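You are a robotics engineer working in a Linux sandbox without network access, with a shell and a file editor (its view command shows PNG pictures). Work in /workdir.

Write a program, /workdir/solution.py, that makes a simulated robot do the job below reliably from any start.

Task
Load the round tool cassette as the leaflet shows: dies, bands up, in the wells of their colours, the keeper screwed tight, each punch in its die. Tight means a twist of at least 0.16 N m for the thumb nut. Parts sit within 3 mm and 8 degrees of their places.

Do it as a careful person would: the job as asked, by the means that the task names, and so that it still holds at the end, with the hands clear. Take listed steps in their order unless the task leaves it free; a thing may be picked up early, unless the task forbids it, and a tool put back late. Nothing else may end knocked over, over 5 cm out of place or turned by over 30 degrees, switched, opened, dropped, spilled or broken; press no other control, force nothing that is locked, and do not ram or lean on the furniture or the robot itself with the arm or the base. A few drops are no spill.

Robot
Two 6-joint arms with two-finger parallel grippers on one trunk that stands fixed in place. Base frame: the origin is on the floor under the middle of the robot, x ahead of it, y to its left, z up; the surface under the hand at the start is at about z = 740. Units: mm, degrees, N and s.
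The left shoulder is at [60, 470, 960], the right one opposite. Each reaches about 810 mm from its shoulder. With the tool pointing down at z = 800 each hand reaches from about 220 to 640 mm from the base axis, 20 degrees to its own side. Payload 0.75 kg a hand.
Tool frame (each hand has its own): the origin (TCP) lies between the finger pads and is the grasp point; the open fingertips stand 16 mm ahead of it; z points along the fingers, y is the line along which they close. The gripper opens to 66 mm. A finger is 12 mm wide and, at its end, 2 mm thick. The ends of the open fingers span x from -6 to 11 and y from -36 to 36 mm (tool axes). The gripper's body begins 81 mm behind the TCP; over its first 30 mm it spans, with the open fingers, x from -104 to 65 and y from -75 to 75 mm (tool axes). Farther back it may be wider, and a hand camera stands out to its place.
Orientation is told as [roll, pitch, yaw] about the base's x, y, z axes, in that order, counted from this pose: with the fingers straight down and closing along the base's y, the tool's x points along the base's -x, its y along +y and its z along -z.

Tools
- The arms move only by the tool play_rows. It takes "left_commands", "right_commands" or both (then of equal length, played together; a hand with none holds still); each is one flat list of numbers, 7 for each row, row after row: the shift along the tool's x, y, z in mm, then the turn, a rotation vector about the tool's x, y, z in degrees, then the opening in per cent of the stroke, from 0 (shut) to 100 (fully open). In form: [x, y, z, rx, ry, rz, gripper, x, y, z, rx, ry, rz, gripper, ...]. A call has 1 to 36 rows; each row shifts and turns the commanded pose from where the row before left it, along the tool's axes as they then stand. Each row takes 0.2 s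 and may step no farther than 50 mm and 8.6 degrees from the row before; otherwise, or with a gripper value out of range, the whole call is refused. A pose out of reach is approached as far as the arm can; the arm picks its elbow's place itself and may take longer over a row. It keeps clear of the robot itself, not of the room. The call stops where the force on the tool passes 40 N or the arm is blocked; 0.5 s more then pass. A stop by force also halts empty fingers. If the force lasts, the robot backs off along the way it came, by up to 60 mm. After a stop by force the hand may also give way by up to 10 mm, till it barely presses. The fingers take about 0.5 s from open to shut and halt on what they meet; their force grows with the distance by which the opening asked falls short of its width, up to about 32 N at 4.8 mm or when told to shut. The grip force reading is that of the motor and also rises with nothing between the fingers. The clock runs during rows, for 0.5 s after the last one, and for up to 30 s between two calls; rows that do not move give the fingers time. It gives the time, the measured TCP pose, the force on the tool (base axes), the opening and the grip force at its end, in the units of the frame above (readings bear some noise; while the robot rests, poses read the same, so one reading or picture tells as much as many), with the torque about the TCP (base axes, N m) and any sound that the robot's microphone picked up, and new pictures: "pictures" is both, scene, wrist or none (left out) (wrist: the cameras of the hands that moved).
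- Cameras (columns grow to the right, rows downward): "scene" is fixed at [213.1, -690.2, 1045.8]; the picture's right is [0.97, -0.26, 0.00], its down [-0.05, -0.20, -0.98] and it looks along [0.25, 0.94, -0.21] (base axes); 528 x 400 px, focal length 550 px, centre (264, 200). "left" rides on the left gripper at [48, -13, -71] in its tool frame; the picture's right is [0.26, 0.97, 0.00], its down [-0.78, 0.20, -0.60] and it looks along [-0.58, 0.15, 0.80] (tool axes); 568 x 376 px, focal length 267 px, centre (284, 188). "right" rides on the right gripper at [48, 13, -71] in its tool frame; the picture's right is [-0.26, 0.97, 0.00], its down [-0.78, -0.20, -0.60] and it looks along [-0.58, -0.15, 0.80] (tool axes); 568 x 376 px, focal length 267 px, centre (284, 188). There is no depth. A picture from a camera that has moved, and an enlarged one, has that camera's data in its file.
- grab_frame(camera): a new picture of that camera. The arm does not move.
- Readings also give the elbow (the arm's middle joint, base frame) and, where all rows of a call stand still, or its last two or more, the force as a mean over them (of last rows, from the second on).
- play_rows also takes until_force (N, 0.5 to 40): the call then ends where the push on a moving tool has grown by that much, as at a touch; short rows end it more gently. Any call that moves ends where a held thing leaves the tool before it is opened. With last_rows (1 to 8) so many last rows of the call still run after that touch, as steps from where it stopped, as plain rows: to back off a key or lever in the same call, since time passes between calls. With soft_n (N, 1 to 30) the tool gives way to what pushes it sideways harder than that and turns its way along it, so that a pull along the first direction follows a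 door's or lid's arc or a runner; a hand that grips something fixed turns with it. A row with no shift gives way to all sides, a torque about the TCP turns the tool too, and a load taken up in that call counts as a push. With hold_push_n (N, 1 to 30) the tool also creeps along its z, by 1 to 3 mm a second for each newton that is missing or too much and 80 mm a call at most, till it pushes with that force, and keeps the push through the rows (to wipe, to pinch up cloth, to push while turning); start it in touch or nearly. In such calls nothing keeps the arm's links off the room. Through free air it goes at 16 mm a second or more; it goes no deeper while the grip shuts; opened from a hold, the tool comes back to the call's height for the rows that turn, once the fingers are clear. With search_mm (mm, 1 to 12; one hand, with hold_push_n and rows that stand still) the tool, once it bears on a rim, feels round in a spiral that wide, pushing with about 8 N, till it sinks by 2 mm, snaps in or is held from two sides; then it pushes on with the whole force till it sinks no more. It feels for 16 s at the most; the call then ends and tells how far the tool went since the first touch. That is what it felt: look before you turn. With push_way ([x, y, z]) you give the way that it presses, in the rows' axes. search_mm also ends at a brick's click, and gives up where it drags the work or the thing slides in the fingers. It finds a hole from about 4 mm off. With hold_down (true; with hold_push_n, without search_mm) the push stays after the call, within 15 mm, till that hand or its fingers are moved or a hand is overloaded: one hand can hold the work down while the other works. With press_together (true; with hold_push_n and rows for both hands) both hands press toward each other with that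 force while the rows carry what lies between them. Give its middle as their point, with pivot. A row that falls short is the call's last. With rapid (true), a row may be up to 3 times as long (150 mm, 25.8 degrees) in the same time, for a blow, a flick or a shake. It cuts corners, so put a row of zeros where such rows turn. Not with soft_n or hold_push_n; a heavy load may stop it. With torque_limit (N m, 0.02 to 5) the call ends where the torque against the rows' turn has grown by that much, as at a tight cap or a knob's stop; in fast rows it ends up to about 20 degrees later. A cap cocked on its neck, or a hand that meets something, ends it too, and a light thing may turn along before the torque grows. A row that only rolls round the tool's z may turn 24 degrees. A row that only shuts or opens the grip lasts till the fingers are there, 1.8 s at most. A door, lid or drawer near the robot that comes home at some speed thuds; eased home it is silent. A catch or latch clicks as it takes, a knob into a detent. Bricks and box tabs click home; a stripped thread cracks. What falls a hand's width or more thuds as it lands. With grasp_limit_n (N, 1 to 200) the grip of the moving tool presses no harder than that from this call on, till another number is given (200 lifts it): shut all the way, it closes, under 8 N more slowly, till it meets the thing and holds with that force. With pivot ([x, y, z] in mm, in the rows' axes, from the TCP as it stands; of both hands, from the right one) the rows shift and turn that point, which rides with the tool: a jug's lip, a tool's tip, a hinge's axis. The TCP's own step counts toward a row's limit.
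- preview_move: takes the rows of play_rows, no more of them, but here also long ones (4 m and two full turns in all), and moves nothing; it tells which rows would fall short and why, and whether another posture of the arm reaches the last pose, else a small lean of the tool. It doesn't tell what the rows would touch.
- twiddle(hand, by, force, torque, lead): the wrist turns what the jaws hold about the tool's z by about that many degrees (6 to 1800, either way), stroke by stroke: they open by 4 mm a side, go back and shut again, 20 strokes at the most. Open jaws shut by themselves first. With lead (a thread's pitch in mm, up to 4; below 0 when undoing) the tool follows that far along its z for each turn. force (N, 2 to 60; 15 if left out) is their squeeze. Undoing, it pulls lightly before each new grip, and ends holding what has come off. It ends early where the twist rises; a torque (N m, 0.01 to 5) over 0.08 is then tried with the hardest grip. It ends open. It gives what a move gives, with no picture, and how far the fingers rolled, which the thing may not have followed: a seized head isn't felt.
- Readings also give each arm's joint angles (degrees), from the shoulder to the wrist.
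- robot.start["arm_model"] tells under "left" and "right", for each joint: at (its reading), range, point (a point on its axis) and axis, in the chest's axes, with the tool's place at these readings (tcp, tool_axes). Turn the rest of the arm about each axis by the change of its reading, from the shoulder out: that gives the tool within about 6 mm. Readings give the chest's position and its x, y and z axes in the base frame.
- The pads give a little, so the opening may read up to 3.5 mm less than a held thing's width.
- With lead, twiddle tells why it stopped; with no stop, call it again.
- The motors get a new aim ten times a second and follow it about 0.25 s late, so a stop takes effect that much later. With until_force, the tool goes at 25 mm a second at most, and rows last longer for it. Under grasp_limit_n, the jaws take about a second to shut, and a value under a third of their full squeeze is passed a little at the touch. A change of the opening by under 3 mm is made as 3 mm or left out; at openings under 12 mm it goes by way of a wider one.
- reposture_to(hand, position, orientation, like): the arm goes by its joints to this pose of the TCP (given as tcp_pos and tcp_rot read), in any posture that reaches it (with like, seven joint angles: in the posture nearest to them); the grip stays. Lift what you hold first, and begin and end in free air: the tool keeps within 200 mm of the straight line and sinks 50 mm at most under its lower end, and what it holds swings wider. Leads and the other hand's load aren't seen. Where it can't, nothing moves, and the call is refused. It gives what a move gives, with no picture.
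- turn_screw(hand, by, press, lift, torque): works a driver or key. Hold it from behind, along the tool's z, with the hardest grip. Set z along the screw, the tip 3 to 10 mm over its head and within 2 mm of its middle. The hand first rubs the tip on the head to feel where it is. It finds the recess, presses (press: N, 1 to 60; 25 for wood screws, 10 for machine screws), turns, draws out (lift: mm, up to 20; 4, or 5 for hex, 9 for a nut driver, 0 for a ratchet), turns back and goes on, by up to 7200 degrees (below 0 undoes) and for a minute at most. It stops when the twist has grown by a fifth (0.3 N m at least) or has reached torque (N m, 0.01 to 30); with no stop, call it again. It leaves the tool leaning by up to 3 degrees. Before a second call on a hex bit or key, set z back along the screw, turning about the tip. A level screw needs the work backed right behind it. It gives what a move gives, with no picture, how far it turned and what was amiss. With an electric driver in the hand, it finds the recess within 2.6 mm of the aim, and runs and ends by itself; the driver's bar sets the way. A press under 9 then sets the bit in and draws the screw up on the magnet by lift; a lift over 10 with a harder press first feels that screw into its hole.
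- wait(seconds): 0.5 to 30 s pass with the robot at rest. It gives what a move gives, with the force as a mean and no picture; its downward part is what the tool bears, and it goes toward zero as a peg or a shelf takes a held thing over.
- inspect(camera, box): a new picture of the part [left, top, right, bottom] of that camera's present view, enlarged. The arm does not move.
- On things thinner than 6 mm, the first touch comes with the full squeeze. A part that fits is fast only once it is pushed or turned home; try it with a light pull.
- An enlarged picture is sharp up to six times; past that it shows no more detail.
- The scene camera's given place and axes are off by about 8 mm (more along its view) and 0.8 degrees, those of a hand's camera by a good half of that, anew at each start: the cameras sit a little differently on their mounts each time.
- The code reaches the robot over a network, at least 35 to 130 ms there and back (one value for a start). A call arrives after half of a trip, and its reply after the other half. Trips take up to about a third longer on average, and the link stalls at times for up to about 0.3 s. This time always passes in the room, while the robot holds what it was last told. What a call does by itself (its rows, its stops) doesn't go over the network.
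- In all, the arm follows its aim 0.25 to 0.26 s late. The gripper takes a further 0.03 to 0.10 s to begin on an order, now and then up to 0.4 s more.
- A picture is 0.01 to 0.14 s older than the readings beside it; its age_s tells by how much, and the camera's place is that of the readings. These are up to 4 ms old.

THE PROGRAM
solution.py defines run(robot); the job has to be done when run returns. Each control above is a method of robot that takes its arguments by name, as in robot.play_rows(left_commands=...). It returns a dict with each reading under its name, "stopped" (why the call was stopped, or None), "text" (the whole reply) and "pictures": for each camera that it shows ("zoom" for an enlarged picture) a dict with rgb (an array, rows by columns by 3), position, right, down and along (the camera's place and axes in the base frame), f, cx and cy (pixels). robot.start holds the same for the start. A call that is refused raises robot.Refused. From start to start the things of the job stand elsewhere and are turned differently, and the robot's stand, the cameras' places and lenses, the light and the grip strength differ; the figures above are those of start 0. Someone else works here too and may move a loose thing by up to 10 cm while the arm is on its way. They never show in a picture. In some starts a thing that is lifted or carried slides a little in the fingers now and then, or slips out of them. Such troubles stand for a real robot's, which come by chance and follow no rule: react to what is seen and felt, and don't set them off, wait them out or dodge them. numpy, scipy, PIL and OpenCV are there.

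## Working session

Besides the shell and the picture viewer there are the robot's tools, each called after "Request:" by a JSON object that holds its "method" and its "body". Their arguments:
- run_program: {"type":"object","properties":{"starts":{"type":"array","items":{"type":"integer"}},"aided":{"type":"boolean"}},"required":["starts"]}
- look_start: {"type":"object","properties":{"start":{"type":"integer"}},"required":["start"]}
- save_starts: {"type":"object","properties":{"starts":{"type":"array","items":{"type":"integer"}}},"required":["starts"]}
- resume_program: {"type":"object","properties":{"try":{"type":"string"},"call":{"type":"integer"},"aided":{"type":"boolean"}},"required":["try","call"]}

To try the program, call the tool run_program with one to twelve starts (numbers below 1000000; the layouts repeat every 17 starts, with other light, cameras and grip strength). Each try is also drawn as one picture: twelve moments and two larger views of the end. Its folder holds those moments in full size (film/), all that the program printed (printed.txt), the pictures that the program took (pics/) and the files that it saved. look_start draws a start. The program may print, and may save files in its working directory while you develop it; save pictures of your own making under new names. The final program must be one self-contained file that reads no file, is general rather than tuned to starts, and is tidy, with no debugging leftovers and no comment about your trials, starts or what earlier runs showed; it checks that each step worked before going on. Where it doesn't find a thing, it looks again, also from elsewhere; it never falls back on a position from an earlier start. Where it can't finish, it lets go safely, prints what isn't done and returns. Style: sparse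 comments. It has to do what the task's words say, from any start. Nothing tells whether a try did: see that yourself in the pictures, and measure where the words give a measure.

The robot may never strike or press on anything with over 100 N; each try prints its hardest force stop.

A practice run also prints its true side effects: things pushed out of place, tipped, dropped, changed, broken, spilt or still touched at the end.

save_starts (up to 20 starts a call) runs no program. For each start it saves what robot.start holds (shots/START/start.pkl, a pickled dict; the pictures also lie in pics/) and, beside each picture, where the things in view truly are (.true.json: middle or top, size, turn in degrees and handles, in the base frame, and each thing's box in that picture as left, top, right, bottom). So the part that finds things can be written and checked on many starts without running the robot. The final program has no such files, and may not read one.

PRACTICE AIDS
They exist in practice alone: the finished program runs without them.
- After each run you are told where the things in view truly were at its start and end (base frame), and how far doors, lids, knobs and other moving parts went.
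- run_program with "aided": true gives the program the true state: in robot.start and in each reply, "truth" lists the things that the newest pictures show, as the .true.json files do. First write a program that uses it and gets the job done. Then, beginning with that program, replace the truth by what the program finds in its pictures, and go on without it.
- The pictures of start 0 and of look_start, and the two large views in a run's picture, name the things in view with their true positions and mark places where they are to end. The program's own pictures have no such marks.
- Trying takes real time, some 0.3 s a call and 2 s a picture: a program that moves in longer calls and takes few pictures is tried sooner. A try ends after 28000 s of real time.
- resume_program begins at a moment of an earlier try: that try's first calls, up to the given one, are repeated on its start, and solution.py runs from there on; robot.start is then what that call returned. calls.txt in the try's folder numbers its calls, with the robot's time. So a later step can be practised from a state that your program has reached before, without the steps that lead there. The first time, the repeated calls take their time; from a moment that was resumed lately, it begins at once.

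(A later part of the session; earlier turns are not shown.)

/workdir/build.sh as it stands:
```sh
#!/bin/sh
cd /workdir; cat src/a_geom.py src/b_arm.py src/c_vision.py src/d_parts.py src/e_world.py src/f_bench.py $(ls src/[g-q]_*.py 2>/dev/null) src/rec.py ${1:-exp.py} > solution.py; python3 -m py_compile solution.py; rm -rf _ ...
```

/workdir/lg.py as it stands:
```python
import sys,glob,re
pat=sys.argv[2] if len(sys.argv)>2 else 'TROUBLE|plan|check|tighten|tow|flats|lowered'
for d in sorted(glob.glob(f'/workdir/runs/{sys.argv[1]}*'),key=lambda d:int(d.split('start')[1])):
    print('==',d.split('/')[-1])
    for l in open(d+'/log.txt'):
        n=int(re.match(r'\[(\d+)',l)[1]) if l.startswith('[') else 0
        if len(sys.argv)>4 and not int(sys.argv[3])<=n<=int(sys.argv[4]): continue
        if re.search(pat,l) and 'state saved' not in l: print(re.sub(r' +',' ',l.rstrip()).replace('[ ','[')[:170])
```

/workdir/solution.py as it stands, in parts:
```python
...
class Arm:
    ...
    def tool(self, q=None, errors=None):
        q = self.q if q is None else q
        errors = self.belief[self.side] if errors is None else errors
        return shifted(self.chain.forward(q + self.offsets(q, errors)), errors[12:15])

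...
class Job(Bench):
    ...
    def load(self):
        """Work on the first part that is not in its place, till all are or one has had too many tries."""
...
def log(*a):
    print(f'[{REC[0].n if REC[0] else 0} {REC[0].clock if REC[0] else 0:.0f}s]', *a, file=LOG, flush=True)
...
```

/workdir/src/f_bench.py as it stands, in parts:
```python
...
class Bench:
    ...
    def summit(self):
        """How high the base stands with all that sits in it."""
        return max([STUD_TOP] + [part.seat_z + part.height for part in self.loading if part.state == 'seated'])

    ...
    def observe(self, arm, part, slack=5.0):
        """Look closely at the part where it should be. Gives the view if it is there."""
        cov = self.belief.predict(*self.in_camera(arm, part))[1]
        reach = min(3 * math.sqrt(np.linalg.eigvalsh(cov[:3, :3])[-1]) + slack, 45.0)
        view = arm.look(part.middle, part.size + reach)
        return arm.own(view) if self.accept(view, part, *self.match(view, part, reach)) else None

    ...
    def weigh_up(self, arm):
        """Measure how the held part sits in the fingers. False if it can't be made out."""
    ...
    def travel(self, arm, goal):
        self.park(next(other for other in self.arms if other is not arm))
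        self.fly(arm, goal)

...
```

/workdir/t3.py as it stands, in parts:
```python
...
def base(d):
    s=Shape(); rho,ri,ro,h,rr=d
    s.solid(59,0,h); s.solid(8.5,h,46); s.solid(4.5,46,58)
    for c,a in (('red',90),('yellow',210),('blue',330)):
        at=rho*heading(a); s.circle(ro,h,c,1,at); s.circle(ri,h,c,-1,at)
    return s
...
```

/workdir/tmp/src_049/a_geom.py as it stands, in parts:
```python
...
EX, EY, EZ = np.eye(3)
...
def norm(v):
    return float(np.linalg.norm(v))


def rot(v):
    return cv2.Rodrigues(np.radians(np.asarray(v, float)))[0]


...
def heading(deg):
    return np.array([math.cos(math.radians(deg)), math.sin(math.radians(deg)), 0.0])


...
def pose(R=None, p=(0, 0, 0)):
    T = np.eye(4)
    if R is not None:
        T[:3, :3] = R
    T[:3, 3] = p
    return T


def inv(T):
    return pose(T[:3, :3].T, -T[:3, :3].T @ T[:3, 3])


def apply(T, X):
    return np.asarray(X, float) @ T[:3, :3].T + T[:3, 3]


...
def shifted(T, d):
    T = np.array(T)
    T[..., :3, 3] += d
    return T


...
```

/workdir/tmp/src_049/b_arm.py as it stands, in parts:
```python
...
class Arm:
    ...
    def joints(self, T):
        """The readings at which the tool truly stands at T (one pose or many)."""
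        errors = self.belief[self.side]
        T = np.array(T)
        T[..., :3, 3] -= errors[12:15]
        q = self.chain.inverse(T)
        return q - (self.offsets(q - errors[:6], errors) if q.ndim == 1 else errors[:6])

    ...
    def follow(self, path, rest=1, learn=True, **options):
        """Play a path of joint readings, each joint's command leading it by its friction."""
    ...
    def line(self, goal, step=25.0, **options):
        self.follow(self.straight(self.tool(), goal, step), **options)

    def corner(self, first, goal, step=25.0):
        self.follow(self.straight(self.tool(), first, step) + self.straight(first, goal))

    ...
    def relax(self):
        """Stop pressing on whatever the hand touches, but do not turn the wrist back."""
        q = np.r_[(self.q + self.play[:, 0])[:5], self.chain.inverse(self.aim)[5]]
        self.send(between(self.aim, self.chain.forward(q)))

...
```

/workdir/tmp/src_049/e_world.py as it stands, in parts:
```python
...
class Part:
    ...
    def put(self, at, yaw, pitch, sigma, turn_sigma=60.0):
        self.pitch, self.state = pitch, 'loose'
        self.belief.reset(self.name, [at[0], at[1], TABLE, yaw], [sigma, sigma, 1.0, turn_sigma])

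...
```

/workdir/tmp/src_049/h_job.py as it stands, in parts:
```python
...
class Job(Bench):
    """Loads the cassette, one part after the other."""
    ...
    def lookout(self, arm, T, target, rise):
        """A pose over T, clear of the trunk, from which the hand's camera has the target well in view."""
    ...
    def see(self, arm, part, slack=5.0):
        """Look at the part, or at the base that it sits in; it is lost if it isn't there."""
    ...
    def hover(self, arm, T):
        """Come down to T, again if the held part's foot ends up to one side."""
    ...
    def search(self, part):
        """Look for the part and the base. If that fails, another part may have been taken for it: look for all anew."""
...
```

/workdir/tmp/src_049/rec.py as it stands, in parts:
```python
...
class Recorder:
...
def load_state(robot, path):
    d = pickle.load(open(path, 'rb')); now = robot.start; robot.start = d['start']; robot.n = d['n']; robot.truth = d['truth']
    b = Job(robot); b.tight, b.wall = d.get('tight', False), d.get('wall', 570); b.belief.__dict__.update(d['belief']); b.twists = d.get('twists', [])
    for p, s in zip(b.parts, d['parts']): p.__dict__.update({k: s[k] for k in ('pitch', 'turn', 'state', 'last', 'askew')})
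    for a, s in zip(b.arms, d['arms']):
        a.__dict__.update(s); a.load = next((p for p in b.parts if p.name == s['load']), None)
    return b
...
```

View /workdir/tmp/m.png

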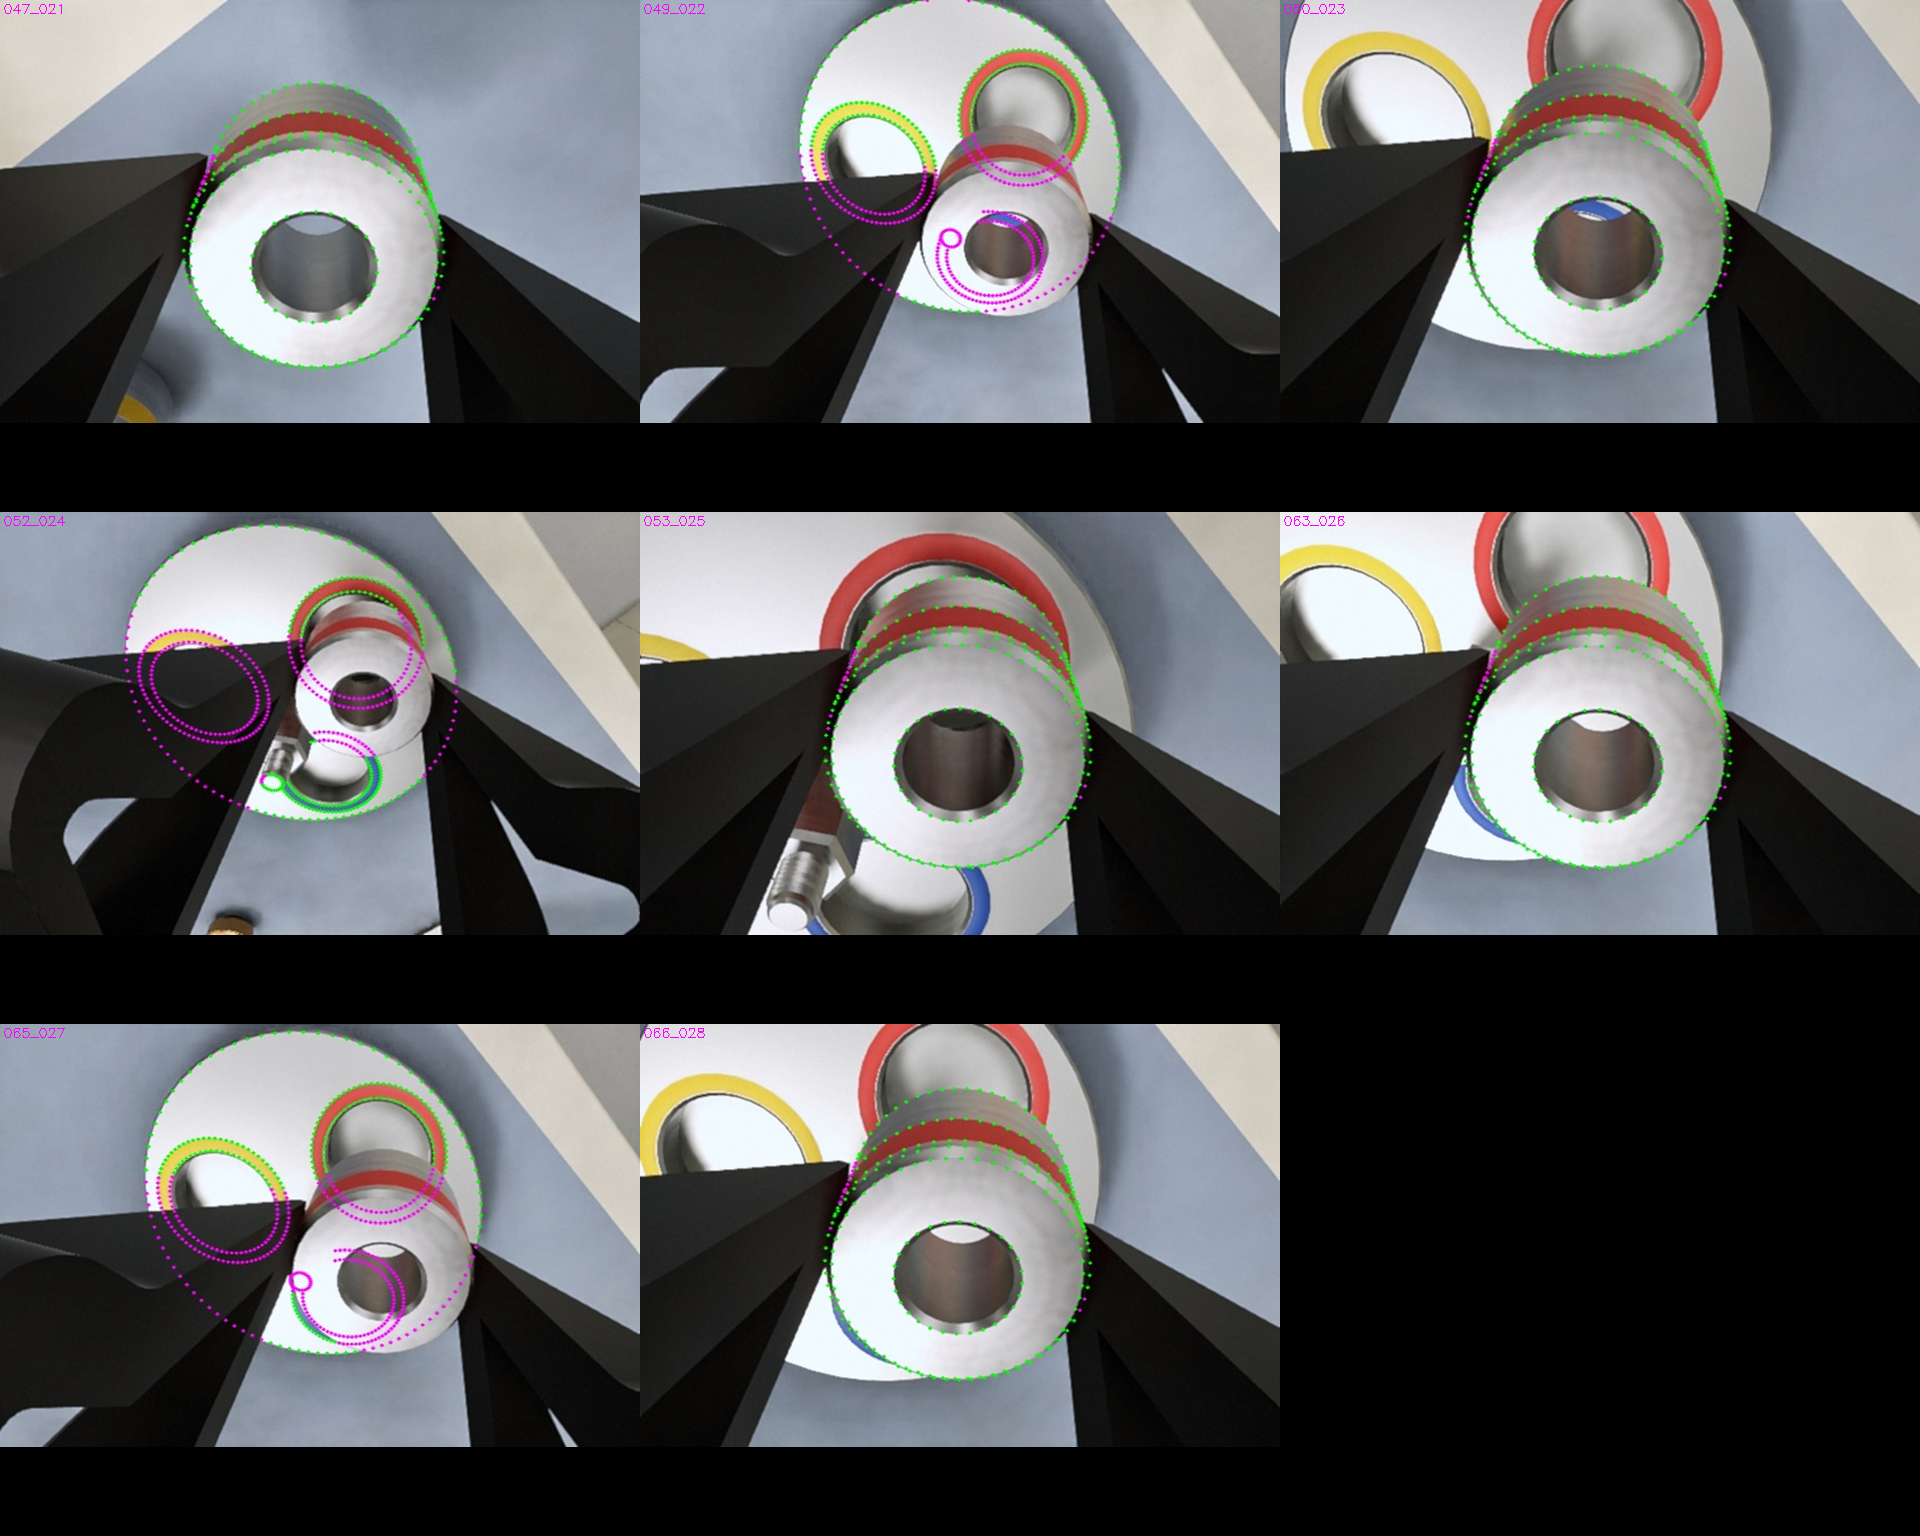

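```bash
cd /workdir && cat dev.py t40.py exp2.py | head -90; python3 lg.py 050 'lowered|hover|judge|TROUBLE|plan' 560 960 | cut -c1-170 | tail -130
```

```text
import glob, pickle, sys, os, json
import numpy as np, cv2
np.set_printoptions(precision=2, suppress=True, linewidth=200)
def load(*names):
    g={}
    exec(compile(''.join(open(f'/workdir/src/{n}.py').read() for n in names),'lib','exec'),g); return g
def readlog(run):
    out=[]
    with open(glob.glob(f'/workdir/runs/{run}*')[0]+'/log.pkl','rb') as f:
        while True:
            try: n,kw,r=pickle.load(f)
            except Exception: break
            for v in (r.get('pictures') or {}).values(): v['rgb']=cv2.imdecode(v['rgb'],1)
            out.append((n,kw,r))
    return out
def draw(view,items,scale=2,crop=None):
    im=np.clip(view.rgb,0,255).astype(np.uint8)[...,::-1]
    im=cv2.resize(im,None,fx=scale,fy=scale,interpolation=cv2.INTER_CUBIC); allu=[]
    for shape,C in items:
        X=shape.outline(np.linalg.inv(C)[:3,3])[0]; Y=X@C[:3,:3].T+C[:3,3]; ok=view.open_to(Y) if len(Y) else []
        for u,o in zip(view.pixel(Y),ok):
            cv2.circle(im,(int((u[0]*scale-0.5)*16),int((u[1]*scale-0.5)*16)),14,(0,255,0) if o else (255,0,255),-1,cv2.LINE_AA,4); allu.append(u)
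    if crop is not None and allu:
        a=np.array(allu)*scale; x0,y0=np.maximum(a.min(0)-crop,0).astype(int); x1,y1=(a.max(0)+crop).astype(int); c=im[y0:y1,x0:x1]
        if c.size: im=c
    return im
def sheet(ims,out='/workdir/tmp/m.png',cols=4,cell=(440,300),labels=None):
    w,h=cell; rows=(len(ims)+cols-1)//cols; M=np.zeros((rows*h,cols*w,3),np.uint8)
    for k,i in enumerate(ims):
        s=min(w/i.shape[1],h/i.shape[0]); i=cv2.resize(i,(int(i.shape[1]*s),int(i.shape[0]*s)),interpolation=cv2.INTER_AREA if s<1 else cv2.INTER_CUBIC)
        M[k//cols*h:k//cols*h+i.shape[0],k%cols*w:k%cols*w+i.shape[1]]=i
        if labels: cv2.putText(M,str(labels[k]),(k%cols*w+3,k//cols*h+13),0,0.45,(255,0,255),1)
    cv2.imwrite(out,M)
from dev import *
from scipy.spatial.transform import Rotation as R
run=glob.glob(f'runs/{sys.argv[1]}*')[0]; lo,hi=int(sys.argv[2]),int(sys.argv[3])
out=[]
with open(run+'/log.pkl','rb') as f:
    while True:
        try: out.append(pickle.load(f))
        except Exception: break
print(len(out))
for k in range(len(out))[lo:hi]:
    n,kw,r=out[k]
    if n=='play_rows':
        side='left' if 'left_commands' in kw else 'right'
        c=np.array(kw[side+'_commands']).reshape(-1,7)
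        z=(R.from_euler('xyz',r[side+'_tcp_rot'],degrees=True).as_matrix()@np.diag([-1,1,-1]))[:,2]
        print(k,len(c),'roll %.1f'%c[:,5].sum(),'tw %.2f'%-np.dot(r[side+'_torque'],z),r[side+'_tcp_pos'],r[side+'_joint angles'][-1],'gap',r[side+'_finger_gap'],'F',r[side+'_finger_force'],r[side+'_force'],(r['stopped'] or '')[:30])
    elif r.get('truth') and len(sys.argv)>4:
        t={x['name']:x for x in r['truth']}
        if 'thumb nut' in t: print('     ',t['thumb nut']['yaw'],t['thumb nut']['centre'],t['cassette base']['yaw'])


def run(robot):
    job = load_state(Recorder(robot), '/workdir/runs/043_start355/state_155.pkl')
    while job.keeper.state != 'seated' and job.robot.n < 300:
        job.attempt(job.search if 'lost' in (job.keeper.state, job.base.state) else job.advance, job.keeper)
        tell(job, job.keeper, job.base); save_state(job)
== 050_start2009
[561 830s] hover [-0.14 -0.86 -1.24] [-0.06 0.03 -0.07]
[562 832s] lowered 4.0 [1.39 -0.22 11.89] [-2.3, 1.5, 13.7]
[563 837s] lowered 4.0 [3.23 -1.22 12.12] [13.3, -4.0, -1.6]
[564 841s] lowered 4.0 [3.7 -0.59 12.03] [14.6, -5.4, -3.3]
[574 856s] plan blue die left cost 0.1 lean 0 yaw -60 open 56.0 rest None
[591 877s] hover [0.5 -0.92 2.39] [-0.2 -0.29 -0.07]
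[593 880s] hover [-0.03 0.65 -1.52] [0.27 -0.1 -0.07]
[594 881s] lowered 4.0 [3.09 -0.94 11.55] [-4.3, 0.4, 14.0]
[595 886s] lowered 4.0 [6.29 -0.13 12.27] [11.7, -3.6, -2.0]
[596 890s] lowered 4.0 [6.39 0.85 12.2 ] [2.6, -1.9, -3.0]
[605 899s] hover [-0.23 0.2 -0.25] [-0.01 0.15 0.08]
[606 900s] lowered 4.0 [2.23 -0.31 11.69] [-0.3, 0.6, 15.7]
[607 905s] lowered 4.0 [3.66 -0.66 12.16] [7.3, -3.2, -0.1]
[608 909s] lowered 4.0 [4.63 0.97 12.03] [15.0, -5.1, 0.7]
[617 918s] hover [-0.4 -0.15 -0.83] [-0.06 -0.04 -0.26]
[618 920s] lowered 4.0 [2.06 -1.27 11.69] [-3.8, 3.0, 16.6]
[619 924s] lowered 4.0 [4.1 -1.78 12.32] [14.0, -2.9, -1.7]
[620 929s] lowered 4.0 [3.18 -2.38 12.11] [14.2, -5.4, -2.5]
[629 938s] hover [-0.46 1.34 -0.68] [0.18 0.2 -0. ]
[631 940s] hover [-0.12 -0.13 -1.11] [-0.11 0.2 -0.02]
[632 942s] lowered 4.0 [2.2 -0.89 11.62] [-1.1, -1.5, 16.1]
[633 946s] lowered 4.0 [2.03 -0.7 12.05] [8.9, -3.1, -1.6]
[634 951s] lowered 4.0 [4.63 -1.75 12.27] [12.0, -4.3, -1.7]
[644 966s] plan blue die left cost 0.1 lean 0 yaw -60 open 56.0 rest None
[662 988s] hover [0.55 0.04 -0.19] [0.13 -0.09 -0.09]
[663 990s] lowered 4.0 [0.68 -1.03 11.56] [-5.2, 1.3, 13.5]
[664 994s] lowered 4.0 [0.68 -2.65 4.99] [13.2, -6.6, -7.8]
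[665 995s] lowered -0.5 [0.39 -2.6 0.81] [-1.4, -1.0, 5.3]
[669 999s] judge blue die [-0.15 0.26 0.61 0.33 0.38 0.01] True
[669 999s] plan keeper left cost 1.2 lean 10 yaw -67 open 48.0 rest None
[683 1021s] hover [-0.08 0.28 -0.34] [-0.09 -0.15 -0.35]
[684 1022s] lowered 6.0 [-0.32 -0.29 12.04] [-4.0, 0.2, 17.9]
[685 1027s] lowered 6.0 [0.08 0.22 5.15] [3.0, -1.3, 2.8]
[686 1028s] lowered -5.0 [0.17 -0.12 0.17] [-6.1, 3.2, 18.3]
[690 1032s] judge keeper [-0.15 -0.15 -0.3 0.11 0.03 -0.54] True
[690 1032s] plan nut left cost 4.2 lean -10 yaw -166 open 52.0 rest (array([345., 75., 740.]), 0)
[695 1043s] TROUBLE the nut is not where it was
[700 1053s] plan nut left cost 4.9 lean -15 yaw -162 open 52.0 rest (array([345., 75., 740.]), 0)
[716 1081s] plan nut left cost 0.0 lean 0 yaw -50 open 52.0 rest None
[731 1099s] hover [-0.94 0.55 -1.98] [-0.25 0.15 -0.02]
[733 1101s] hover [0.38 1.1 0.41] [-0.01 -0.13 -0.01]
[735 1104s] hover [-0.35 0.23 -1.29] [-0.01 -0.14 -0.01]
[736 1106s] lowered 2.0 [0.56 -0.44 7.81] [-4.7, 3.3, 15.4]
[742 1119s] hover [1.01 0.69 -1.66] [-0.13 -0.01 -0.06]
[744 1122s] hover [-1.52 0.36 1.27] [0.01 0.13 -0.05]
[746 1124s] hover [-0.78 0.72 -0.14] [0.02 -0.01 0.15]
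[748 1127s] hover [-1.3 0.2 -0.46] [-0.13 -0.02 -0.16]
[756 1149s] hover [1.04 -0.5 0.19] [0.07 0.08 0.05]
[758 1152s] hover [1.53 0.19 1.14] [0.09 -0.2 0.06]
[760 1154s] hover [-1. 0.56 1. ] [0.29 0.03 -0.04]
[762 1157s] hover [0.51 0.3 -0.08] [-0.19 -0.22 0.25]
[770 1176s] hover [-0.06 0.82 -2.63] [-0.02 0.15 0.14]
[772 1179s] hover [-0.19 0.5 0.63] [0.07 -0.05 -0.15]
[779 1200s] hover [-0.76 0.48 -0.65] [-0.1 0.22 0.12]
[781 1202s] hover [-0.01 0.56 0.7 ] [0.17 -0.26 0.13]
[788 1224s] hover [0.9 -0.21 0.16] [0.09 -0.19 0.05]
[790 1227s] hover [0.2 0.85 0.45] [-0.14 -0.13 -0.36]
[792 1229s] hover [-0.33 -0.57 1.26] [0.01 -0.12 -0.16]
[799 1250s] hover [1.85 0.2 1.08] [-0.04 -0.34 -0.16]
[801 1253s] hover [-1.17 -0.04 -0.52] [0.13 0.16 0.04]
[803 1255s] hover [0.19 0.54 0.33] [-0.06 -0.06 -0.06]
[810 1276s] hover [1.3 0.47 -1.11] [0.24 0.21 -0.24]
[812 1278s] hover [0.48 0.22 0.85] [0.29 -0.08 -0.03]
[824 1296s] judge nut [-0.08 -0.14 -0.15 -0.51 0.24 -0.01] True
[824 1296s] plan yellow punch left cost 0.4 lean 0 yaw -33 open 40.0 rest None
[840 1316s] hover [-0.58 0.53 0.64] [0.03 0.12 -0.26]
[842 1319s] hover [-0.78 0.44 0.73] [0.04 0.01 0.04]
[844 1321s] hover [0.28 -0.09 0.79] [-0.07 -0.29 -0.07]
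[845 1323s] lowered 8.0 [0.07 -0.63 8.55] [3.4, -0.1, 4.2]
[846 1325s] lowered -5.0 [0.13 -1.23 0.16] [-0.3, 1.1, 15.3]
[850 1329s] judge yellow punch [-0.03 -0.19 2.83 -0.3 -0.32 0.03] False
[850 1329s] plan yellow punch left cost 0.4 lean 0 yaw -13 open 40.0 rest None
[853 1333s] judge yellow punch [-0.11 -0.23 1.71 -0.3 -0.05 0.16] True
[853 1333s] plan red punch right cost 6.3 lean 0 yaw 47 open 40.0 rest (array([330., 15., 740.]), 0)
[870 1362s] plan red punch left cost 0.2 lean 0 yaw -50 open 40.0 rest None
[873 1372s] plan red punch left cost 0.2 lean 0 yaw -58 open 40.0 rest None
[888 1392s] hover [1.57 2.69 -0.09] [0.08 -0.5 -0.04]
[890 1394s] hover [-1.12 2.52 -0.24] [0.02 0.08 0.06]
[892 1397s] hover [-0.94 -0.53 -0.45] [-0.05 0.02 -0.14]
[894 1399s] hover [0.61 -0.68 -0.36] [-0.13 -0.05 0.06]
[895 1401s] lowered 8.0 [0.72 -2.13 15.02] [-5.9, 1.0, 13.6]
[896 1405s] lowered 8.0 [1.84 -4.08 15.15] [12.1, -5.7, 1.0]
[897 1409s] lowered 8.0 [2.09 -3.92 15.09] [11.0, -4.8, 1.9]
[906 1419s] hover [1.47 -0.4 0.65] [0.11 -0.38 -0.1 ]
[908 1421s] hover [-0.85 0.37 0.78] [0.1 -0.03 0.46]
[910 1424s] hover [0.25 -0.7 0.35] [-0.37 -0.09 -0.36]
[911 1426s] lowered 8.0 [2.43 -2.15 16.58] [-3.8, 0.2, 16.0]
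[912 1430s] lowered 8.0 [3.04 -5.16 16.73] [13.8, -3.8, -0.9]
[913 1434s] lowered 8.0 [2.53 -5.59 15.95] [14.5, -5.1, -1.0]
[922 1444s] hover [0.48 -0.17 0.96] [-0.16 -0.32 0.09]
[923 1445s] lowered 8.0 [-1.05 -1.31 8.32] [2.7, -1.7, 4.6]
[924 1447s] lowered -5.0 [-0.1 -2.27 0.88] [-1.0, 1.3, 17.0]
[928 1451s] judge red punch [0.33 0.13 0.7 -0.32 -0.73 -0. ] True
[928 1451s] plan blue punch left cost 5.9 lean 30 yaw -63 open 40.0 rest None
[930 1458s] plan blue punch right cost 6.1 lean 0 yaw 47 open 40.0 rest (array([330., 15., 740.]), 0)
[933 1468s] plan blue punch left cost 5.9 lean 30 yaw -61 open 40.0 rest None
[949 1496s] hover [-0.38 -0.73 1.6 ] [-0.13 -0.34 -0.14]
[951 1498s] hover [-0.03 0.71 -0.47] [-0.07 0.06 0.16]
[952 1500s] lowered 8.0 [1.41 -3.49 15.46] [-3.3, -0.4, 12.5]
[953 1504s] lowered 8.0 [-0.99 -1.22 8.74] [5.0, -2.8, -8.4]
[954 1506s] lowered -5.0 [0.07 -2.54 1.2 ] [-8.7, 1.9, 13.1]
[958 1510s] judge blue punch [0.97 -0.84 -0.86 -0.11 -0.08 0.28] True
```

```bash
cd /workdir && python3 lg.py 050 'lowered -|judge' | cut -c1-150; cat > rp.py <<'EOF'
import sys, os, glob, pickle, numpy as np, cv2
run, upto = sys.argv[1], int(sys.argv[2])
src = open('/workdir/solution.py').read()
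path = glob.glob(f'/workdir/runs/{run}*')[0] + '/log.pkl'
os.makedirs('/workdir/tmp/rp', exist_ok=True); os.chdir('/workdir/tmp/rp')
g = {}; exec(compile(src, 'sol', 'exec'), g)
class Done(BaseException): pass
class Fake:
    class Refused(Exception): pass
    def __init__(s):
        s.f = open(path, 'rb'); s.n = -1; s.start = s.next()[2]
    def next(s):
        n, kw, r = pickle.load(s.f); s.n += 1
        if s.n > upto: raise Done
        for v in (r.get('pictures') or {}).values(): v['rgb'] = cv2.imdecode(v['rgb'], 1)
        return n, kw, r
    def __getattr__(s, name):
        def call(**kw):
            n, k, r = s.next(); assert n == name, (s.n, n, name); return r
        return call
J = g['Job']; old = J.weigh_up
def weigh(self, arm):
    ok = old(self, arm); t = self.robot.truth; p = arm.load
    me = t.get(g['truth_name'](p, t)); b = t.get('cassette base')
    T = arm.tool() @ arm.grasp
    rel = g['apply'](T, p.height / 2 * g['EZ']) - self.base.middle
    Rb = g['rot'](g['EZ'] * (b['yaw'] - g['bearing'](self.base.T[:3, 0])))
    print(self.robot.n, p.name, 'believed', Rb @ rel, 'true', np.array(me['centre']) - b['centre'], 'tilt', me['tilt'], T[:3, 2].round(3), 'yaw', round(g['bearing'](np.cross(arm.tool()[:3, 1], g['EZ']))), 'grasp', arm.grasp[:3, 3], 'err', self.belief[arm.side][:12])
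    return ok
J.weigh_up = weigh
try: g['run'](Fake())
except Done: pass
EOF
time python3 rp.py 050 140
```

```text
== 050_start2009
[397 590s] lowered -0.5 [0.03 -2.39 0.25] [0.3, -2.0, 4.4]
[401 594s] judge red die [-0.15 0.56 -0.31 0.71 0.53 0.01] True
[419 619s] lowered -0.5 [-0.19 -0.07 2.97] [-7.3, 2.5, 11.5]
[423 622s] judge yellow die [-0.8 0.62 0.45 0.41 1.17 -0.66] True
[665 995s] lowered -0.5 [0.39 -2.6 0.81] [-1.4, -1.0, 5.3]
[669 999s] judge blue die [-0.15 0.26 0.61 0.33 0.38 0.01] True
[686 1028s] lowered -5.0 [0.17 -0.12 0.17] [-6.1, 3.2, 18.3]
[690 1032s] judge keeper [-0.15 -0.15 -0.3 0.11 0.03 -0.54] True
[824 1296s] judge nut [-0.08 -0.14 -0.15 -0.51 0.24 -0.01] True
[846 1325s] lowered -5.0 [0.13 -1.23 0.16] [-0.3, 1.1, 15.3]
[850 1329s] judge yellow punch [-0.03 -0.19 2.83 -0.3 -0.32 0.03] False
[853 1333s] judge yellow punch [-0.11 -0.23 1.71 -0.3 -0.05 0.16] True
[924 1447s] lowered -5.0 [-0.1 -2.27 0.88] [-1.0, 1.3, 17.0]
[928 1451s] judge red punch [0.33 0.13 0.7 -0.32 -0.73 -0. ] True
[954 1506s] lowered -5.0 [0.07 -2.54 1.2 ] [-8.7, 1.9, 13.1]
[958 1510s] judge blue punch [0.97 -0.84 -0.86 -0.11 -0.08 0.28] True
47 red die believed [-180.74  -99.91   25.21] true [-181.  -99.   26.] tilt 0 [ 0. -0.  1.] yaw -49 grasp [ 2.09 -0.05 27.87] err [-1.69  0.57 -0.91  1.    1.88 -3.48  3.01  5.64  1.99  0.03  0.53  0.25]
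50 red die believed [-2.04 28.62 61.95] true [-2. 29. 62.] tilt 0 [0.   0.01 1.  ] yaw -62 grasp [ 2.02 -0.05 27.92] err [-1.73  0.21 -0.43  1.02  1.87 -3.74  3.05  5.59  2.02 -0.01  0.5   0.24]
53 red die believed [ 0.78 37.07 16.73] true [ 1. 37. 17.] tilt 1 [0.01 0.   1.  ] yaw -62 grasp [ 2.06 -0.06 27.9 ] err [-1.73  0.25 -0.54  0.98  2.   -3.72  3.08  5.53  2.02 -0.05  0.49  0.22]
63 red die believed [ 5.34 36.59 62.34] true [ 6. 36. 62.] tilt 1 [-0.01 -0.01  1.  ] yaw -62 grasp [ 2.24 -0.06 27.79] err [-1.73  0.25 -0.54  0.98  2.   -3.72  3.08  5.53  2.02 -0.05  0.49  0.22]
66 red die believed [ 0.04 36.7  63.06] true [ 0. 37. 63.] tilt 0 [-0. -0.  1.] yaw -62 grasp [ 2.21 -0.01 27.84] err [-1.76  0.24 -0.57  0.95  2.06 -3.7   3.08  5.49  2.02 -0.07  0.49  0.22]
69 red die believed [ 1.31 34.77 18.06] true [ 1. 35. 18.] tilt 0 [-0. -0.  1.] yaw -62 grasp [ 2.28 -0.02 27.81] err [-1.78  0.2  -0.61  0.97  2.11 -3.72  3.11  5.51  2.01 -0.06  0.46  0.21]
77 red die believed [ 4.35 37.56 63.07] true [ 4. 37. 63.] tilt 1 [-0.01 -0.01  1.  ] yaw -62 grasp [ 2.52  0.15 27.46] err [-1.78  0.2  -0.61  0.97  2.11 -3.72  3.11  5.51  2.01 -0.06  0.46  0.21]
80 red die believed [ 2.38 35.81 65.  ] true [ 2. 36. 65.] tilt 1 [-0.01 -0.    1.  ] yaw -62 grasp [ 2.53  0.17 27.5 ] err [-1.77  0.19 -0.57  0.99  2.06 -3.73  3.12  5.53  2.01 -0.04  0.46  0.21]
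83 red die believed [-0.36 34.69 15.04] true [ 0. 35. 15.] tilt 0 [ 0. -0.  1.] yaw -63 grasp [ 2.59  0.23 27.47] err [-1.79  0.19 -0.57  0.99  2.05 -3.73  3.12  5.53  2.01 -0.04  0.46  0.21]
95 red die believed [ 6.09 35.38 62.85] true [ 6. 35. 63.] tilt 1 [-0.02 -0.01  1.  ] yaw -62 grasp [ 2.75  0.13 27.35] err [-1.79  0.19 -0.57  0.99  2.05 -3.73  3.12  5.53  2.01 -0.04  0.46  0.21]
98 red die believed [ 0.95 34.52 64.45] true [ 1. 34. 65.] tilt 0 [-0. -0.  1.] yaw -62 grasp [ 2.76  0.15 27.37] err [-1.79  0.19 -0.57  0.99  2.06 -3.74  3.13  5.53  2.   -0.04  0.45  0.21]
101 red die believed [-0.17 34.86 17.18] true [ 0. 35. 18.] tilt 0 [-0.   -0.01  1.  ] yaw -62 grasp [ 2.81  0.19 27.36] err [-1.78  0.22 -0.58  0.98  2.07 -3.73  3.12  5.52  2.01 -0.05  0.46  0.21]
107 red die believed [ 5.63 36.22 63.12] true [ 6. 36. 63.] tilt 1 [-0.01 -0.01  1.  ] yaw -62 grasp [ 3.06  0.13 27.23] err [-1.78  0.22 -0.58  0.98  2.07 -3.73  3.12  5.52  2.01 -0.05  0.46  0.21]
109 red die believed [-148.36 -322.16   25.57] true [-148. -321.   24.] tilt 1 [-0.01 -0.01  1.  ] yaw -60 grasp [ 3.11  0.16 27.28] err [-1.78  0.22 -0.58  0.98  2.07 -3.73  3.12  5.52  2.01 -0.05  0.46  0.21]
124 red die believed [-149.6  -325.3    25.91] true [-149. -325.   24.] tilt 0 [-0. -0.  1.] yaw -60 grasp [ 1.44  0.12 27.55] err [-1.91  0.35 -0.63  0.95  1.79 -3.76  3.15  5.53  2.01 -0.05  0.45  0.21]
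127 red die believed [ 0.85 32.95 64.41] true [ 1. 33. 65.] tilt 1 [-0.    0.02  1.  ] yaw -61 grasp [ 1.43  0.07 27.53] err [-1.91  0.34 -0.64  0.95  1.77 -3.76  3.14  5.54  2.01 -0.04  0.45  0.21]
130 red die believed [ 0.77 35.72 18.11] true [ 1. 36. 19.] tilt 0 [ 0. -0.  1.] yaw -61 grasp [ 1.48  0.07 27.53] err [-1.92  0.33 -0.61  0.96  1.73 -3.77  3.15  5.55  2.01 -0.04  0.45  0.21]
136 red die believed [ 4.62 35.94 63.92] true [ 5. 36. 64.] tilt 1 [-0.01 -0.01  1.  ] yaw -62 grasp [ 1.74  0.09 27.36] err [-1.92  0.33 -0.61  0.96  1.73 -3.77  3.15  5.55  2.01 -0.04  0.45  0.21]
139 red die believed [ 0.1  36.26 64.19] true [ 0. 36. 64.] tilt 0 [-0. -0.  1.] yaw -61 grasp [ 1.73  0.12 27.35] err [-1.93  0.34 -0.6   0.97  1.72 -3.77  3.16  5.55  2.01 -0.04  0.45  0.21]
real	0m25.020s
user	0m24.771s
sys	0m0.355s
```

```bash
cd /workdir && cat > t41.py <<'EOF'
import glob, re, sys, collections, numpy as np
tot = collections.defaultdict(collections.Counter); stuck = collections.defaultdict(list)
for run in sys.argv[1:]:
  for d in sorted(glob.glob(f'runs/{run}*')):
    part, seq = None, []
    def flush():
        global seq
        if seq:
            ok = seq[-1][1][2] < seq[-1][0] + 4.5
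            tot[part][(len(seq) - 1) if ok else 'fail'] += 1
        seq = []
    for l in open(d + '/log.txt'):
        m = re.search(r'\] held (.*?) \d\.\d', l)
        if m: flush(); part = m.group(1).split()[-1]
        m = re.search(r'lowered (\d+\.\d) \[(.*?)\]', l)
        if m and part != 'nut': seq.append((float(m.group(1)), np.array(m.group(2).split(), float)))
    flush()
for p, c in tot.items(): print(p, dict(c))
EOF
python3 t41.py 043; python3 t41.py 050; ls runs/050_start2009/state_* | head -30 | tr '\n' ' '; python3 lg.py 043 'lowered [468]' | cut -c1-110 | awk '{print}' | head -150 | tail -70
```

```text
die {0: 30, 'fail': 9, 2: 4, 1: 3}
keeper {0: 9, 'fail': 1, 1: 3}
punch {0: 40, 1: 3, 2: 1}
die {'fail': 31, 0: 2, 1: 1}
keeper {1: 1}
punch {0: 2, 'fail': 2, 1: 1}
runs/050_start2009/state_039.pkl runs/050_start2009/state_047.pkl runs/050_start2009/state_115.pkl runs/050_start2009/state_124.pkl runs/050_start2009/state_186.pkl runs/050_start2009/state_196.pkl runs/050_start2009/state_260.pkl runs/050_start2009/state_268.pkl runs/050_start2009/state_332.pkl runs/050_start2009/state_340.pkl runs/050_start2009/state_401.pkl runs/050_start2009/state_410.pkl runs/050_start2009/state_423.pkl runs/050_start2009/state_434.pkl runs/050_start2009/state_500.pkl runs/050_start2009/state_508.pkl runs/050_start2009/state_574.pkl runs/050_start2009/state_584.pkl runs/050_start2009/state_644.pkl runs/050_start2009/state_655.pkl runs/050_start2009/state_669.pkl runs/050_start2009/state_678.pkl runs/050_start2009/state_690.pkl runs/050_start2009/state_697.pkl runs/050_start2009/state_700.pkl runs/050_start2009/state_716.pkl runs/050_start2009/state_724.pkl runs/050_start2009/state_824.pkl runs/050_start2009/state_832.pkl runs/050_start2009/state_850.pkl [126 155s] lowered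 4.0 [-0.13 -0.15 5.05] [3.6, -4.0, 2.9]
[151 187s] lowered 6.0 [0.34 -0.04 6.13] [3.4, -3.7, 3.6]
[325 490s] lowered 8.0 [-0.27 -0.47 7.76] [3.0, -4.0, 4.0]
[350 519s] lowered 8.0 [-0.13 0.67 7.75] [-3.2, 2.2, 3.5]
[373 549s] lowered 8.0 [-0.61 -0.11 9.01] [2.8, -4.8, 3.9]
== 043_start345
[53 68s] lowered 4.0 [-0.35 -0.68 6.63] [-5.6, 6.1, 4.8]
[74 95s] lowered 4.0 [0.44 -0.35 4.86] [3.9, -3.0, 4.0]
[96 128s] lowered 4.0 [0.71 1.65 11.88] [-11.4, -15.0, 10.6]
[97 132s] lowered 4.0 [0.98 2.47 12.27] [-2.4, -4.0, 7.0]
[98 136s] lowered 4.0 [-0.47 -0.44 4.55] [-10.5, -14.8, 1.8]
[140 201s] lowered 6.0 [0.1 -0.14 5.17] [2.4, -3.0, 3.7]
[298 500s] lowered 8.0 [-0.46 0.24 7.82] [2.0, -2.0, 5.4]
[326 531s] lowered 8.0 [-0.06 -0.27 8.18] [1.9, -3.0, 4.4]
[352 559s] lowered 8.0 [-0.73 -0.03 8.45] [4.0, -3.1, 4.2]
[381 591s] lowered 8.0 [0.38 -0.3 8.27] [-1.5, 2.2, 3.5]
[409 622s] lowered 8.0 [0.34 0.18 6.53] [-9.7, 10.7, 1.5]
[437 660s] lowered 8.0 [0. -0.33 8.25] [-0.8, -1.4, 3.4]
[460 690s] lowered 8.0 [0.27 0.12 7.83] [0.5, -2.2, 2.8]
== 043_start346
[54 69s] lowered 4.0 [0.13 0.73 3.48] [-8.2, 6.6, 2.7]
[78 99s] lowered 4.0 [0.71 -0.71 11.03] [2.4, -3.7, 12.1]
[79 104s] lowered 4.0 [0.79 -0.61 11.08] [11.8, -10.8, -0.2]
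[80 108s] lowered 4.0 [1.9 -3.52 12.13] [13.9, -13.2, -1.6]
[94 123s] lowered 4.0 [0.52 -0.35 5.94] [-5.3, 4.6, 5.1]
[115 149s] lowered 4.0 [0.17 -0.47 4.3 ] [-3.0, 3.9, 3.0]
[134 175s] lowered 6.0 [-0.1 -0. 6.49] [-0.7, 1.2, 3.1]
[238 373s] lowered 8.0 [0.32 0.01 8.24] [3.3, -2.5, 4.0]
[267 407s] lowered 8.0 [0.67 0.07 7.61] [-13.9, 11.5, 0.5]
[289 440s] lowered 8.0 [-0.22 -0.54 7.65] [2.0, 3.0, 3.5]
== 043_start347
[69 86s] lowered 4.0 [0.22 0.46 5.52] [-3.7, 2.0, 4.3]
[90 110s] lowered 4.0 [0.18 0.13 5.26] [-0.1, -0.2, 3.8]
[114 139s] lowered 4.0 [0.93 0.14 9.83] [2.5, -2.5, 13.7]
[115 143s] lowered 4.0 [0.48 -0.36 4.85] [5.0, -7.2, -5.8]
[134 169s] lowered 6.0 [-0.62 0.11 6.24] [3.1, -1.8, 6.2]
[240 365s] lowered 8.0 [-0.1 0.05 7.68] [2.9, -3.8, 4.4]
[261 389s] lowered 8.0 [-0.49 -0.39 7.76] [3.4, -1.4, 4.6]
[481 781s] lowered 8.0 [-0.33 0.03 8.68] [-6.2, 17.2, 5.5]
== 043_start348
[85 110s] lowered 4.0 [0.21 -0.38 10.22] [0.0, -1.1, 13.0]
[86 115s] lowered 4.0 [0.41 -0.75 10.18] [10.4, -16.4, -2.5]
[87 119s] lowered 4.0 [0.66 -3.7 11.26] [12.8, -17.8, -2.1]
[99 132s] lowered 4.0 [-0.24 0.17 3.95] [-10.9, 18.7, 2.1]
[127 167s] lowered 4.0 [1.77 -1.13 11.72] [-9.8, 11.8, 10.3]
[128 171s] lowered 4.0 [2.81 -0.85 12.01] [2.3, -4.2, -3.3]
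[129 176s] lowered 4.0 [4.05 -1.94 11.99] [12.8, -16.9, -5.3]
[139 186s] lowered 4.0 [1.03 -0.31 10.99] [-4.8, 5.2, 11.1]
[140 190s] lowered 4.0 [0.79 -0.13 2.39] [15.5, -23.5, -7.8]
[169 227s] lowered 4.0 [-0.06 -0.09 3.79] [2.1, -4.9, 2.7]
[215 294s] lowered 6.0 [0.3 -0.75 11.54] [-4.8, -6.4, 8.0]
[216 298s] lowered 6.0 [-0.07 -0.36 6.11] [-15.1, -20.6, 1.2]
[427 653s] lowered 8.0 [-0.25 0.14 8.94] [1.5, -2.7, 3.8]
[454 688s] lowered 8.0 [0.52 -0.67 8.96] [3.3, -6.0, 3.1]
[482 728s] lowered 8.0 [0.19 -0.08 9.47] [-8.9, -12.7, 1.9]
== 043_start349
[88 107s] lowered 4.0 [-0.41 0.24 3.94] [-0.3, 3.2, 4.0]
[117 142s] lowered 4.0 [1.69 -0.96 11.53] [1.8, -1.3, 11.1]
[118 147s] lowered 4.0 [2.37 -1.52 11.85] [5.7, -9.9, -3.0]
[119 151s] lowered 4.0 [1.68 -1.04 4.12] [14.9, -24.8, -8.0]
[144 183s] lowered 4.0 [-0.33 0.09 3.79] [-8.8, 18.5, 3.4]
[168 219s] lowered 6.0 [0.17 -0.55 5.92] [0.2, -1.1, 2.8]
[278 438s] lowered 8.0 [0.72 -1.02 8.21] [3.0, -5.8, 3.8]
[300 474s] lowered 8.0 [0.67 -0.59 8.78] [2.9, 3.6, 3.6]
[324 509s] lowered 8.0 [0.36 -0.5 7.95] [1.0, -3.4, 3.7]
== 043_start355
[88 112s] lowered 4.0 [-0.33 0.09 4.74] [-3.1, 3.0, 3.6]
[118 150s] lowered 4.0 [0.36 -0.24 4.17] [-5.9, 8.5, 3.3]
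[141 180s] lowered 4.0 [0.33 -0.87 3.43] [-10.7, 17.1, 1.2]
[163 214s] lowered 6.0 [1.01 -0.17 11.34] [2.9, 3.8, 8.4]
```

```bash
cd /workdir && cat > exp3.py <<'EOF'


def lower_new(self, arm, seat, height, slack):
    part = arm.load
    goal = lambda level, aside=0, turn=0: shifted(seat @ pose(rot(EZ * turn)) @ inv(arm.grasp), aside + level * EZ)
    left = lambda: apply(inv(seat) @ arm.tool(), arm.grasp[:3, 3])
    arm.line(goal(height), 4.5, learn=False)
    for radius in (1.2, 2.4, 3.6, None):
        level = left()[2]
        log('lowered', height, left(), arm.reply[arm.side + '_force'])
        if level < height + slack or radius is None:
            return level < height + slack
        turn = 2.5 * radius * (part is self.keeper or part is self.punches['yellow'])
        ring = [goal(level - 1, radius * heading(a), turn * math.sin(math.radians(1.5 * a))) for a in range(0, 720, 45)]
        arm.follow([arm.joints(T) + (0, 0.5, 0, 0, 0, 0) for T in ring + [goal(level - 1)]], learn=False)
        log('stirred', left(), arm.reply[arm.side + '_force'])
        if left()[2] < level - 1.2:
            arm.line(goal(height), 4.5, learn=False)


def find_state(robot, names):
    now = robot.start
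    def off(name):
        d = pickle.load(open(name, 'rb'))
        return sum(norm(a['read'][:3, 3] - now[a['side'] + '_tcp_pos']) for a in d['arms'])
    return load_state(robot, min(names, key=off))


def run(robot):
    import glob
    job = find_state(Recorder(robot), glob.glob('/workdir/runs/050*/state_*.pkl') + glob.glob('/workdir/runs/043*/state_*.pkl'))
    arm = next(a for a in job.arms if a.load); part = arm.load
    depth, clear = part.mouth_z - part.seat_z, job.summit() - part.seat_z
    seat = lambda turn=None: job.base.T @ job.seat(part, turn)
    goal = lambda height: shifted(seat() @ inv(arm.grasp), height * EZ)
    turns = job.turns(part)
    part.turn = turns[job.planner.put(arm, [shifted(seat(turn), (part.drop + 1.5) * EZ) for turn in turns])]
    job.travel(arm, job.lookout(arm, goal(0), apply(seat(), depth * EZ), clear + 22))
    job.see(arm, job.base); job.weigh_up(arm)
    arm.corner(goal(clear + 15), goal(depth + 15))
    out = []
    for off in [0 * EZ] * 2 + [1.8 * heading(a) for a in range(0, 360, 60)]:
        for f in (Job.lower, lower_new):
            job.observe(arm, job.base); job.weigh_up(arm)
            job.hover(arm, shifted(goal(depth + 3), off))
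            n = job.robot.n
            ok = f(job, arm, shifted(seat(), off), depth - 8, 4.5)
            print(f.__name__, off, ok, job.robot.n - n, job.base.T[:2, 3])
            arm.relax()
            arm.line(shifted(arm.tool(), 24 * EZ), 6)
            arm.line(goal(depth + 15))
EOF
./build.sh exp3.py; ls runs/043_start348/state_* | tr '\n' ' '; python3 lg.py 043_start348 'held|plan|state' 60 130 | cut -c1-120
```

```text
runs/043_start348/state_064.pkl runs/043_start348/state_073.pkl runs/043_start348/state_104.pkl runs/043_start348/state_113.pkl runs/043_start348/state_145.pkl runs/043_start348/state_155.pkl runs/043_start348/state_174.pkl runs/043_start348/state_183.pkl runs/043_start348/state_195.pkl runs/043_start348/state_203.pkl runs/043_start348/state_222.pkl runs/043_start348/state_232.pkl runs/043_start348/state_390.pkl runs/043_start348/state_407.pkl runs/043_start348/state_416.pkl runs/043_start348/state_432.pkl runs/043_start348/state_440.pkl runs/043_start348/state_459.pkl runs/043_start348/state_468.pkl runs/043_start348/state_487.pkl == 043_start348
[64 82s] plan red die left cost 0.2 lean 0 yaw -62 open 56.0 rest None
[73 96s] held red die 0.7 [0.22 -0. 0.14 -0.12 -0.13 -0. ] gap 33.6
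[73 96s] TRUTH red die [506.0, 178.0, 785.0] -127.0 1 | believed held 0 [0. 0. 13.] 0
[76 100s] held red die 0.67 [0.03 -0. -0.07 0.09 -0.04 -0.02] gap 33.6
[79 102s] held red die 0.64 [-0. 0.04 0.07 0.07 -0.01 -0.02] gap 33.6
[89 121s] held red die 0.68 [0.16 -0.4 0.69 -3.12 -1.52 -0. ] gap 33.5
[92 124s] held red die 0.71 [-0. -0.04 0.06 -0.11 -0.03 0. ] gap 33.5
[95 126s] held red die 0.67 [0.02 0.05 0.02 0.16 -0.05 0. ] gap 33.5
[104 138s] plan yellow die left cost 0.4 lean 10 yaw -55 open 56.0 rest None
[113 150s] held yellow die 0.75 [0.42 -0.08 0.84 -0.19 -0.24 0.17] gap 33.6
[113 150s] TRUTH yellow die [518.0, 273.0, 797.0] 125.0 0 | believed held 0 [0. 0. 13.] 0
[116 153s] held yellow die 0.75 [0.05 -0. -0.05 -0.02 -0.1 0.1 ] gap 33.6
[119 156s] held yellow die 0.76 [0.01 -0.02 -0.05 0. 0.04 -0.02] gap 33.6
```

Request:
{"method": "resume_program", "body": {"try": "050_start2009", "call": 47, "aided": true}}

```text
start 2009: the program ran to its end; ended at 389 s after 197 calls; force stops 0; side effects: cas die red is still touched; picture: runs/051_start2009/film.png
truly, at the start (base frame, mm): cassette base middle [484.0, 333.0, 769.0], turned 0.0 degrees; red upsetting die middle [301.0, 233.0, 753.0], turned -171.0 degrees; red upsetting punch middle [505.0, -184.0, 771.0], turned 100.0 degrees; yellow hexagon die middle [336.0, 141.0, 753.0], turned 47.0 degrees; yellow hexagon punch middle [426.0, 191.0, 771.0], turned -128.0 degrees; blue piercing die middle [486.0, 127.0, 753.0], turned -72.0 degrees; blue piercing punch middle [422.0, -117.0, 771.0], turned -150.0 degrees; keeper disc middle [452.0, 5.0, 748.0], turned -75.0 degrees; thumb nut middle [559.0, 148.0, 748.0], turned 147.0 degrees; carbide segment middle [395.0, -287.0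, 754.0], turned 110.0 degrees; carbide segment middle [460.0, -287.0, 754.0], turned -110.0 degrees; punch stand middle [560.0, -35.0, 752.0], turned -90.0 degrees; carbide segment middle [395.0, -345.0, 754.0], turned -10.0 degrees
truly, at the end (base frame, mm): cassette base middle [483.0, 335.0, 769.0], turned 1.0 degrees; red upsetting die middle [481.0, 372.0, 784.0], turned 175.0 degrees; red upsetting punch middle [505.0, -184.0, 771.0], turned 100.0 degrees; yellow hexagon die middle [336.0, 141.0, 753.0], turned 47.0 degrees; yellow hexagon punch middle [426.0, 191.0, 771.0], turned -128.0 degrees; blue piercing die middle [486.0, 127.0, 753.0], turned -72.0 degrees; blue piercing punch middle [422.0, -117.0, 771.0], turned -150.0 degrees; keeper disc middle [452.0, 5.0, 748.0], turned -75.0 degrees; thumb nut middle [559.0, 148.0, 748.0], turned 147.0 degrees; carbide segment middle [395.0, -345.0, 754.0], turned -10.0 degrees; carbide segment middle [395.0, -287.0, 754.0], turned 110.0 degrees; flanged casing middle [465.0, -470.0, 757.0], turned -90.0 degrees; carbide segment middle [460.0, -345.0, 754.0], turned 10.0 degrees; punch stand middle [560.0, -35.0, 752.0], turned -90.0 degrees; leaflet middle [774.0, 67.0, 873.0], turned -86.0 degrees; carbide segment middle [460.0, -287.0, 754.0], turned -110.0 degrees
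lower [0. 0. 0.] False 3 [477.08 325.2 ]
lower_new [0. 0. 0.] False 4 [476.96 325.13]
lower [0. 0. 0.] False 3 [476.93 324.93]
lower_new [0. 0. 0.] True 5 [477.03 324.98]
lower [1.8 0.  0. ] False 3 [477.05 324.97]
lower_new [1.8 0.  0. ] False 4 [477.08 325.03]
lower [0.9  1.56 0.  ] False 3 [477.03 324.98]
lower_new [0.9  1.56 0.  ] False 4 [476.95 324.94]
lower [-0.9   1.56  0.  ] False 3 [476.92 324.96]
lower_new [-0.9   1.56  0.  ] False 4 [476.9  324.99]
lower [-1.8  0.   0. ] True 2 [476.89 325.03]
lower_new [-1.8  0.   0. ] True 5 [477.1  325.04]
lower [-0.9  -1.56  0.  ] True 1 [475.42 326.56]
lower_new [-0.9  -1.56  0.  ] True 1 [475.29 326.66]
lower [ 0.9  -1.56  0.  ] False 3 [475.24 326.74]
lower_new [ 0.9  -1.56  0.  ] True 5 [475.18 326.74]
```

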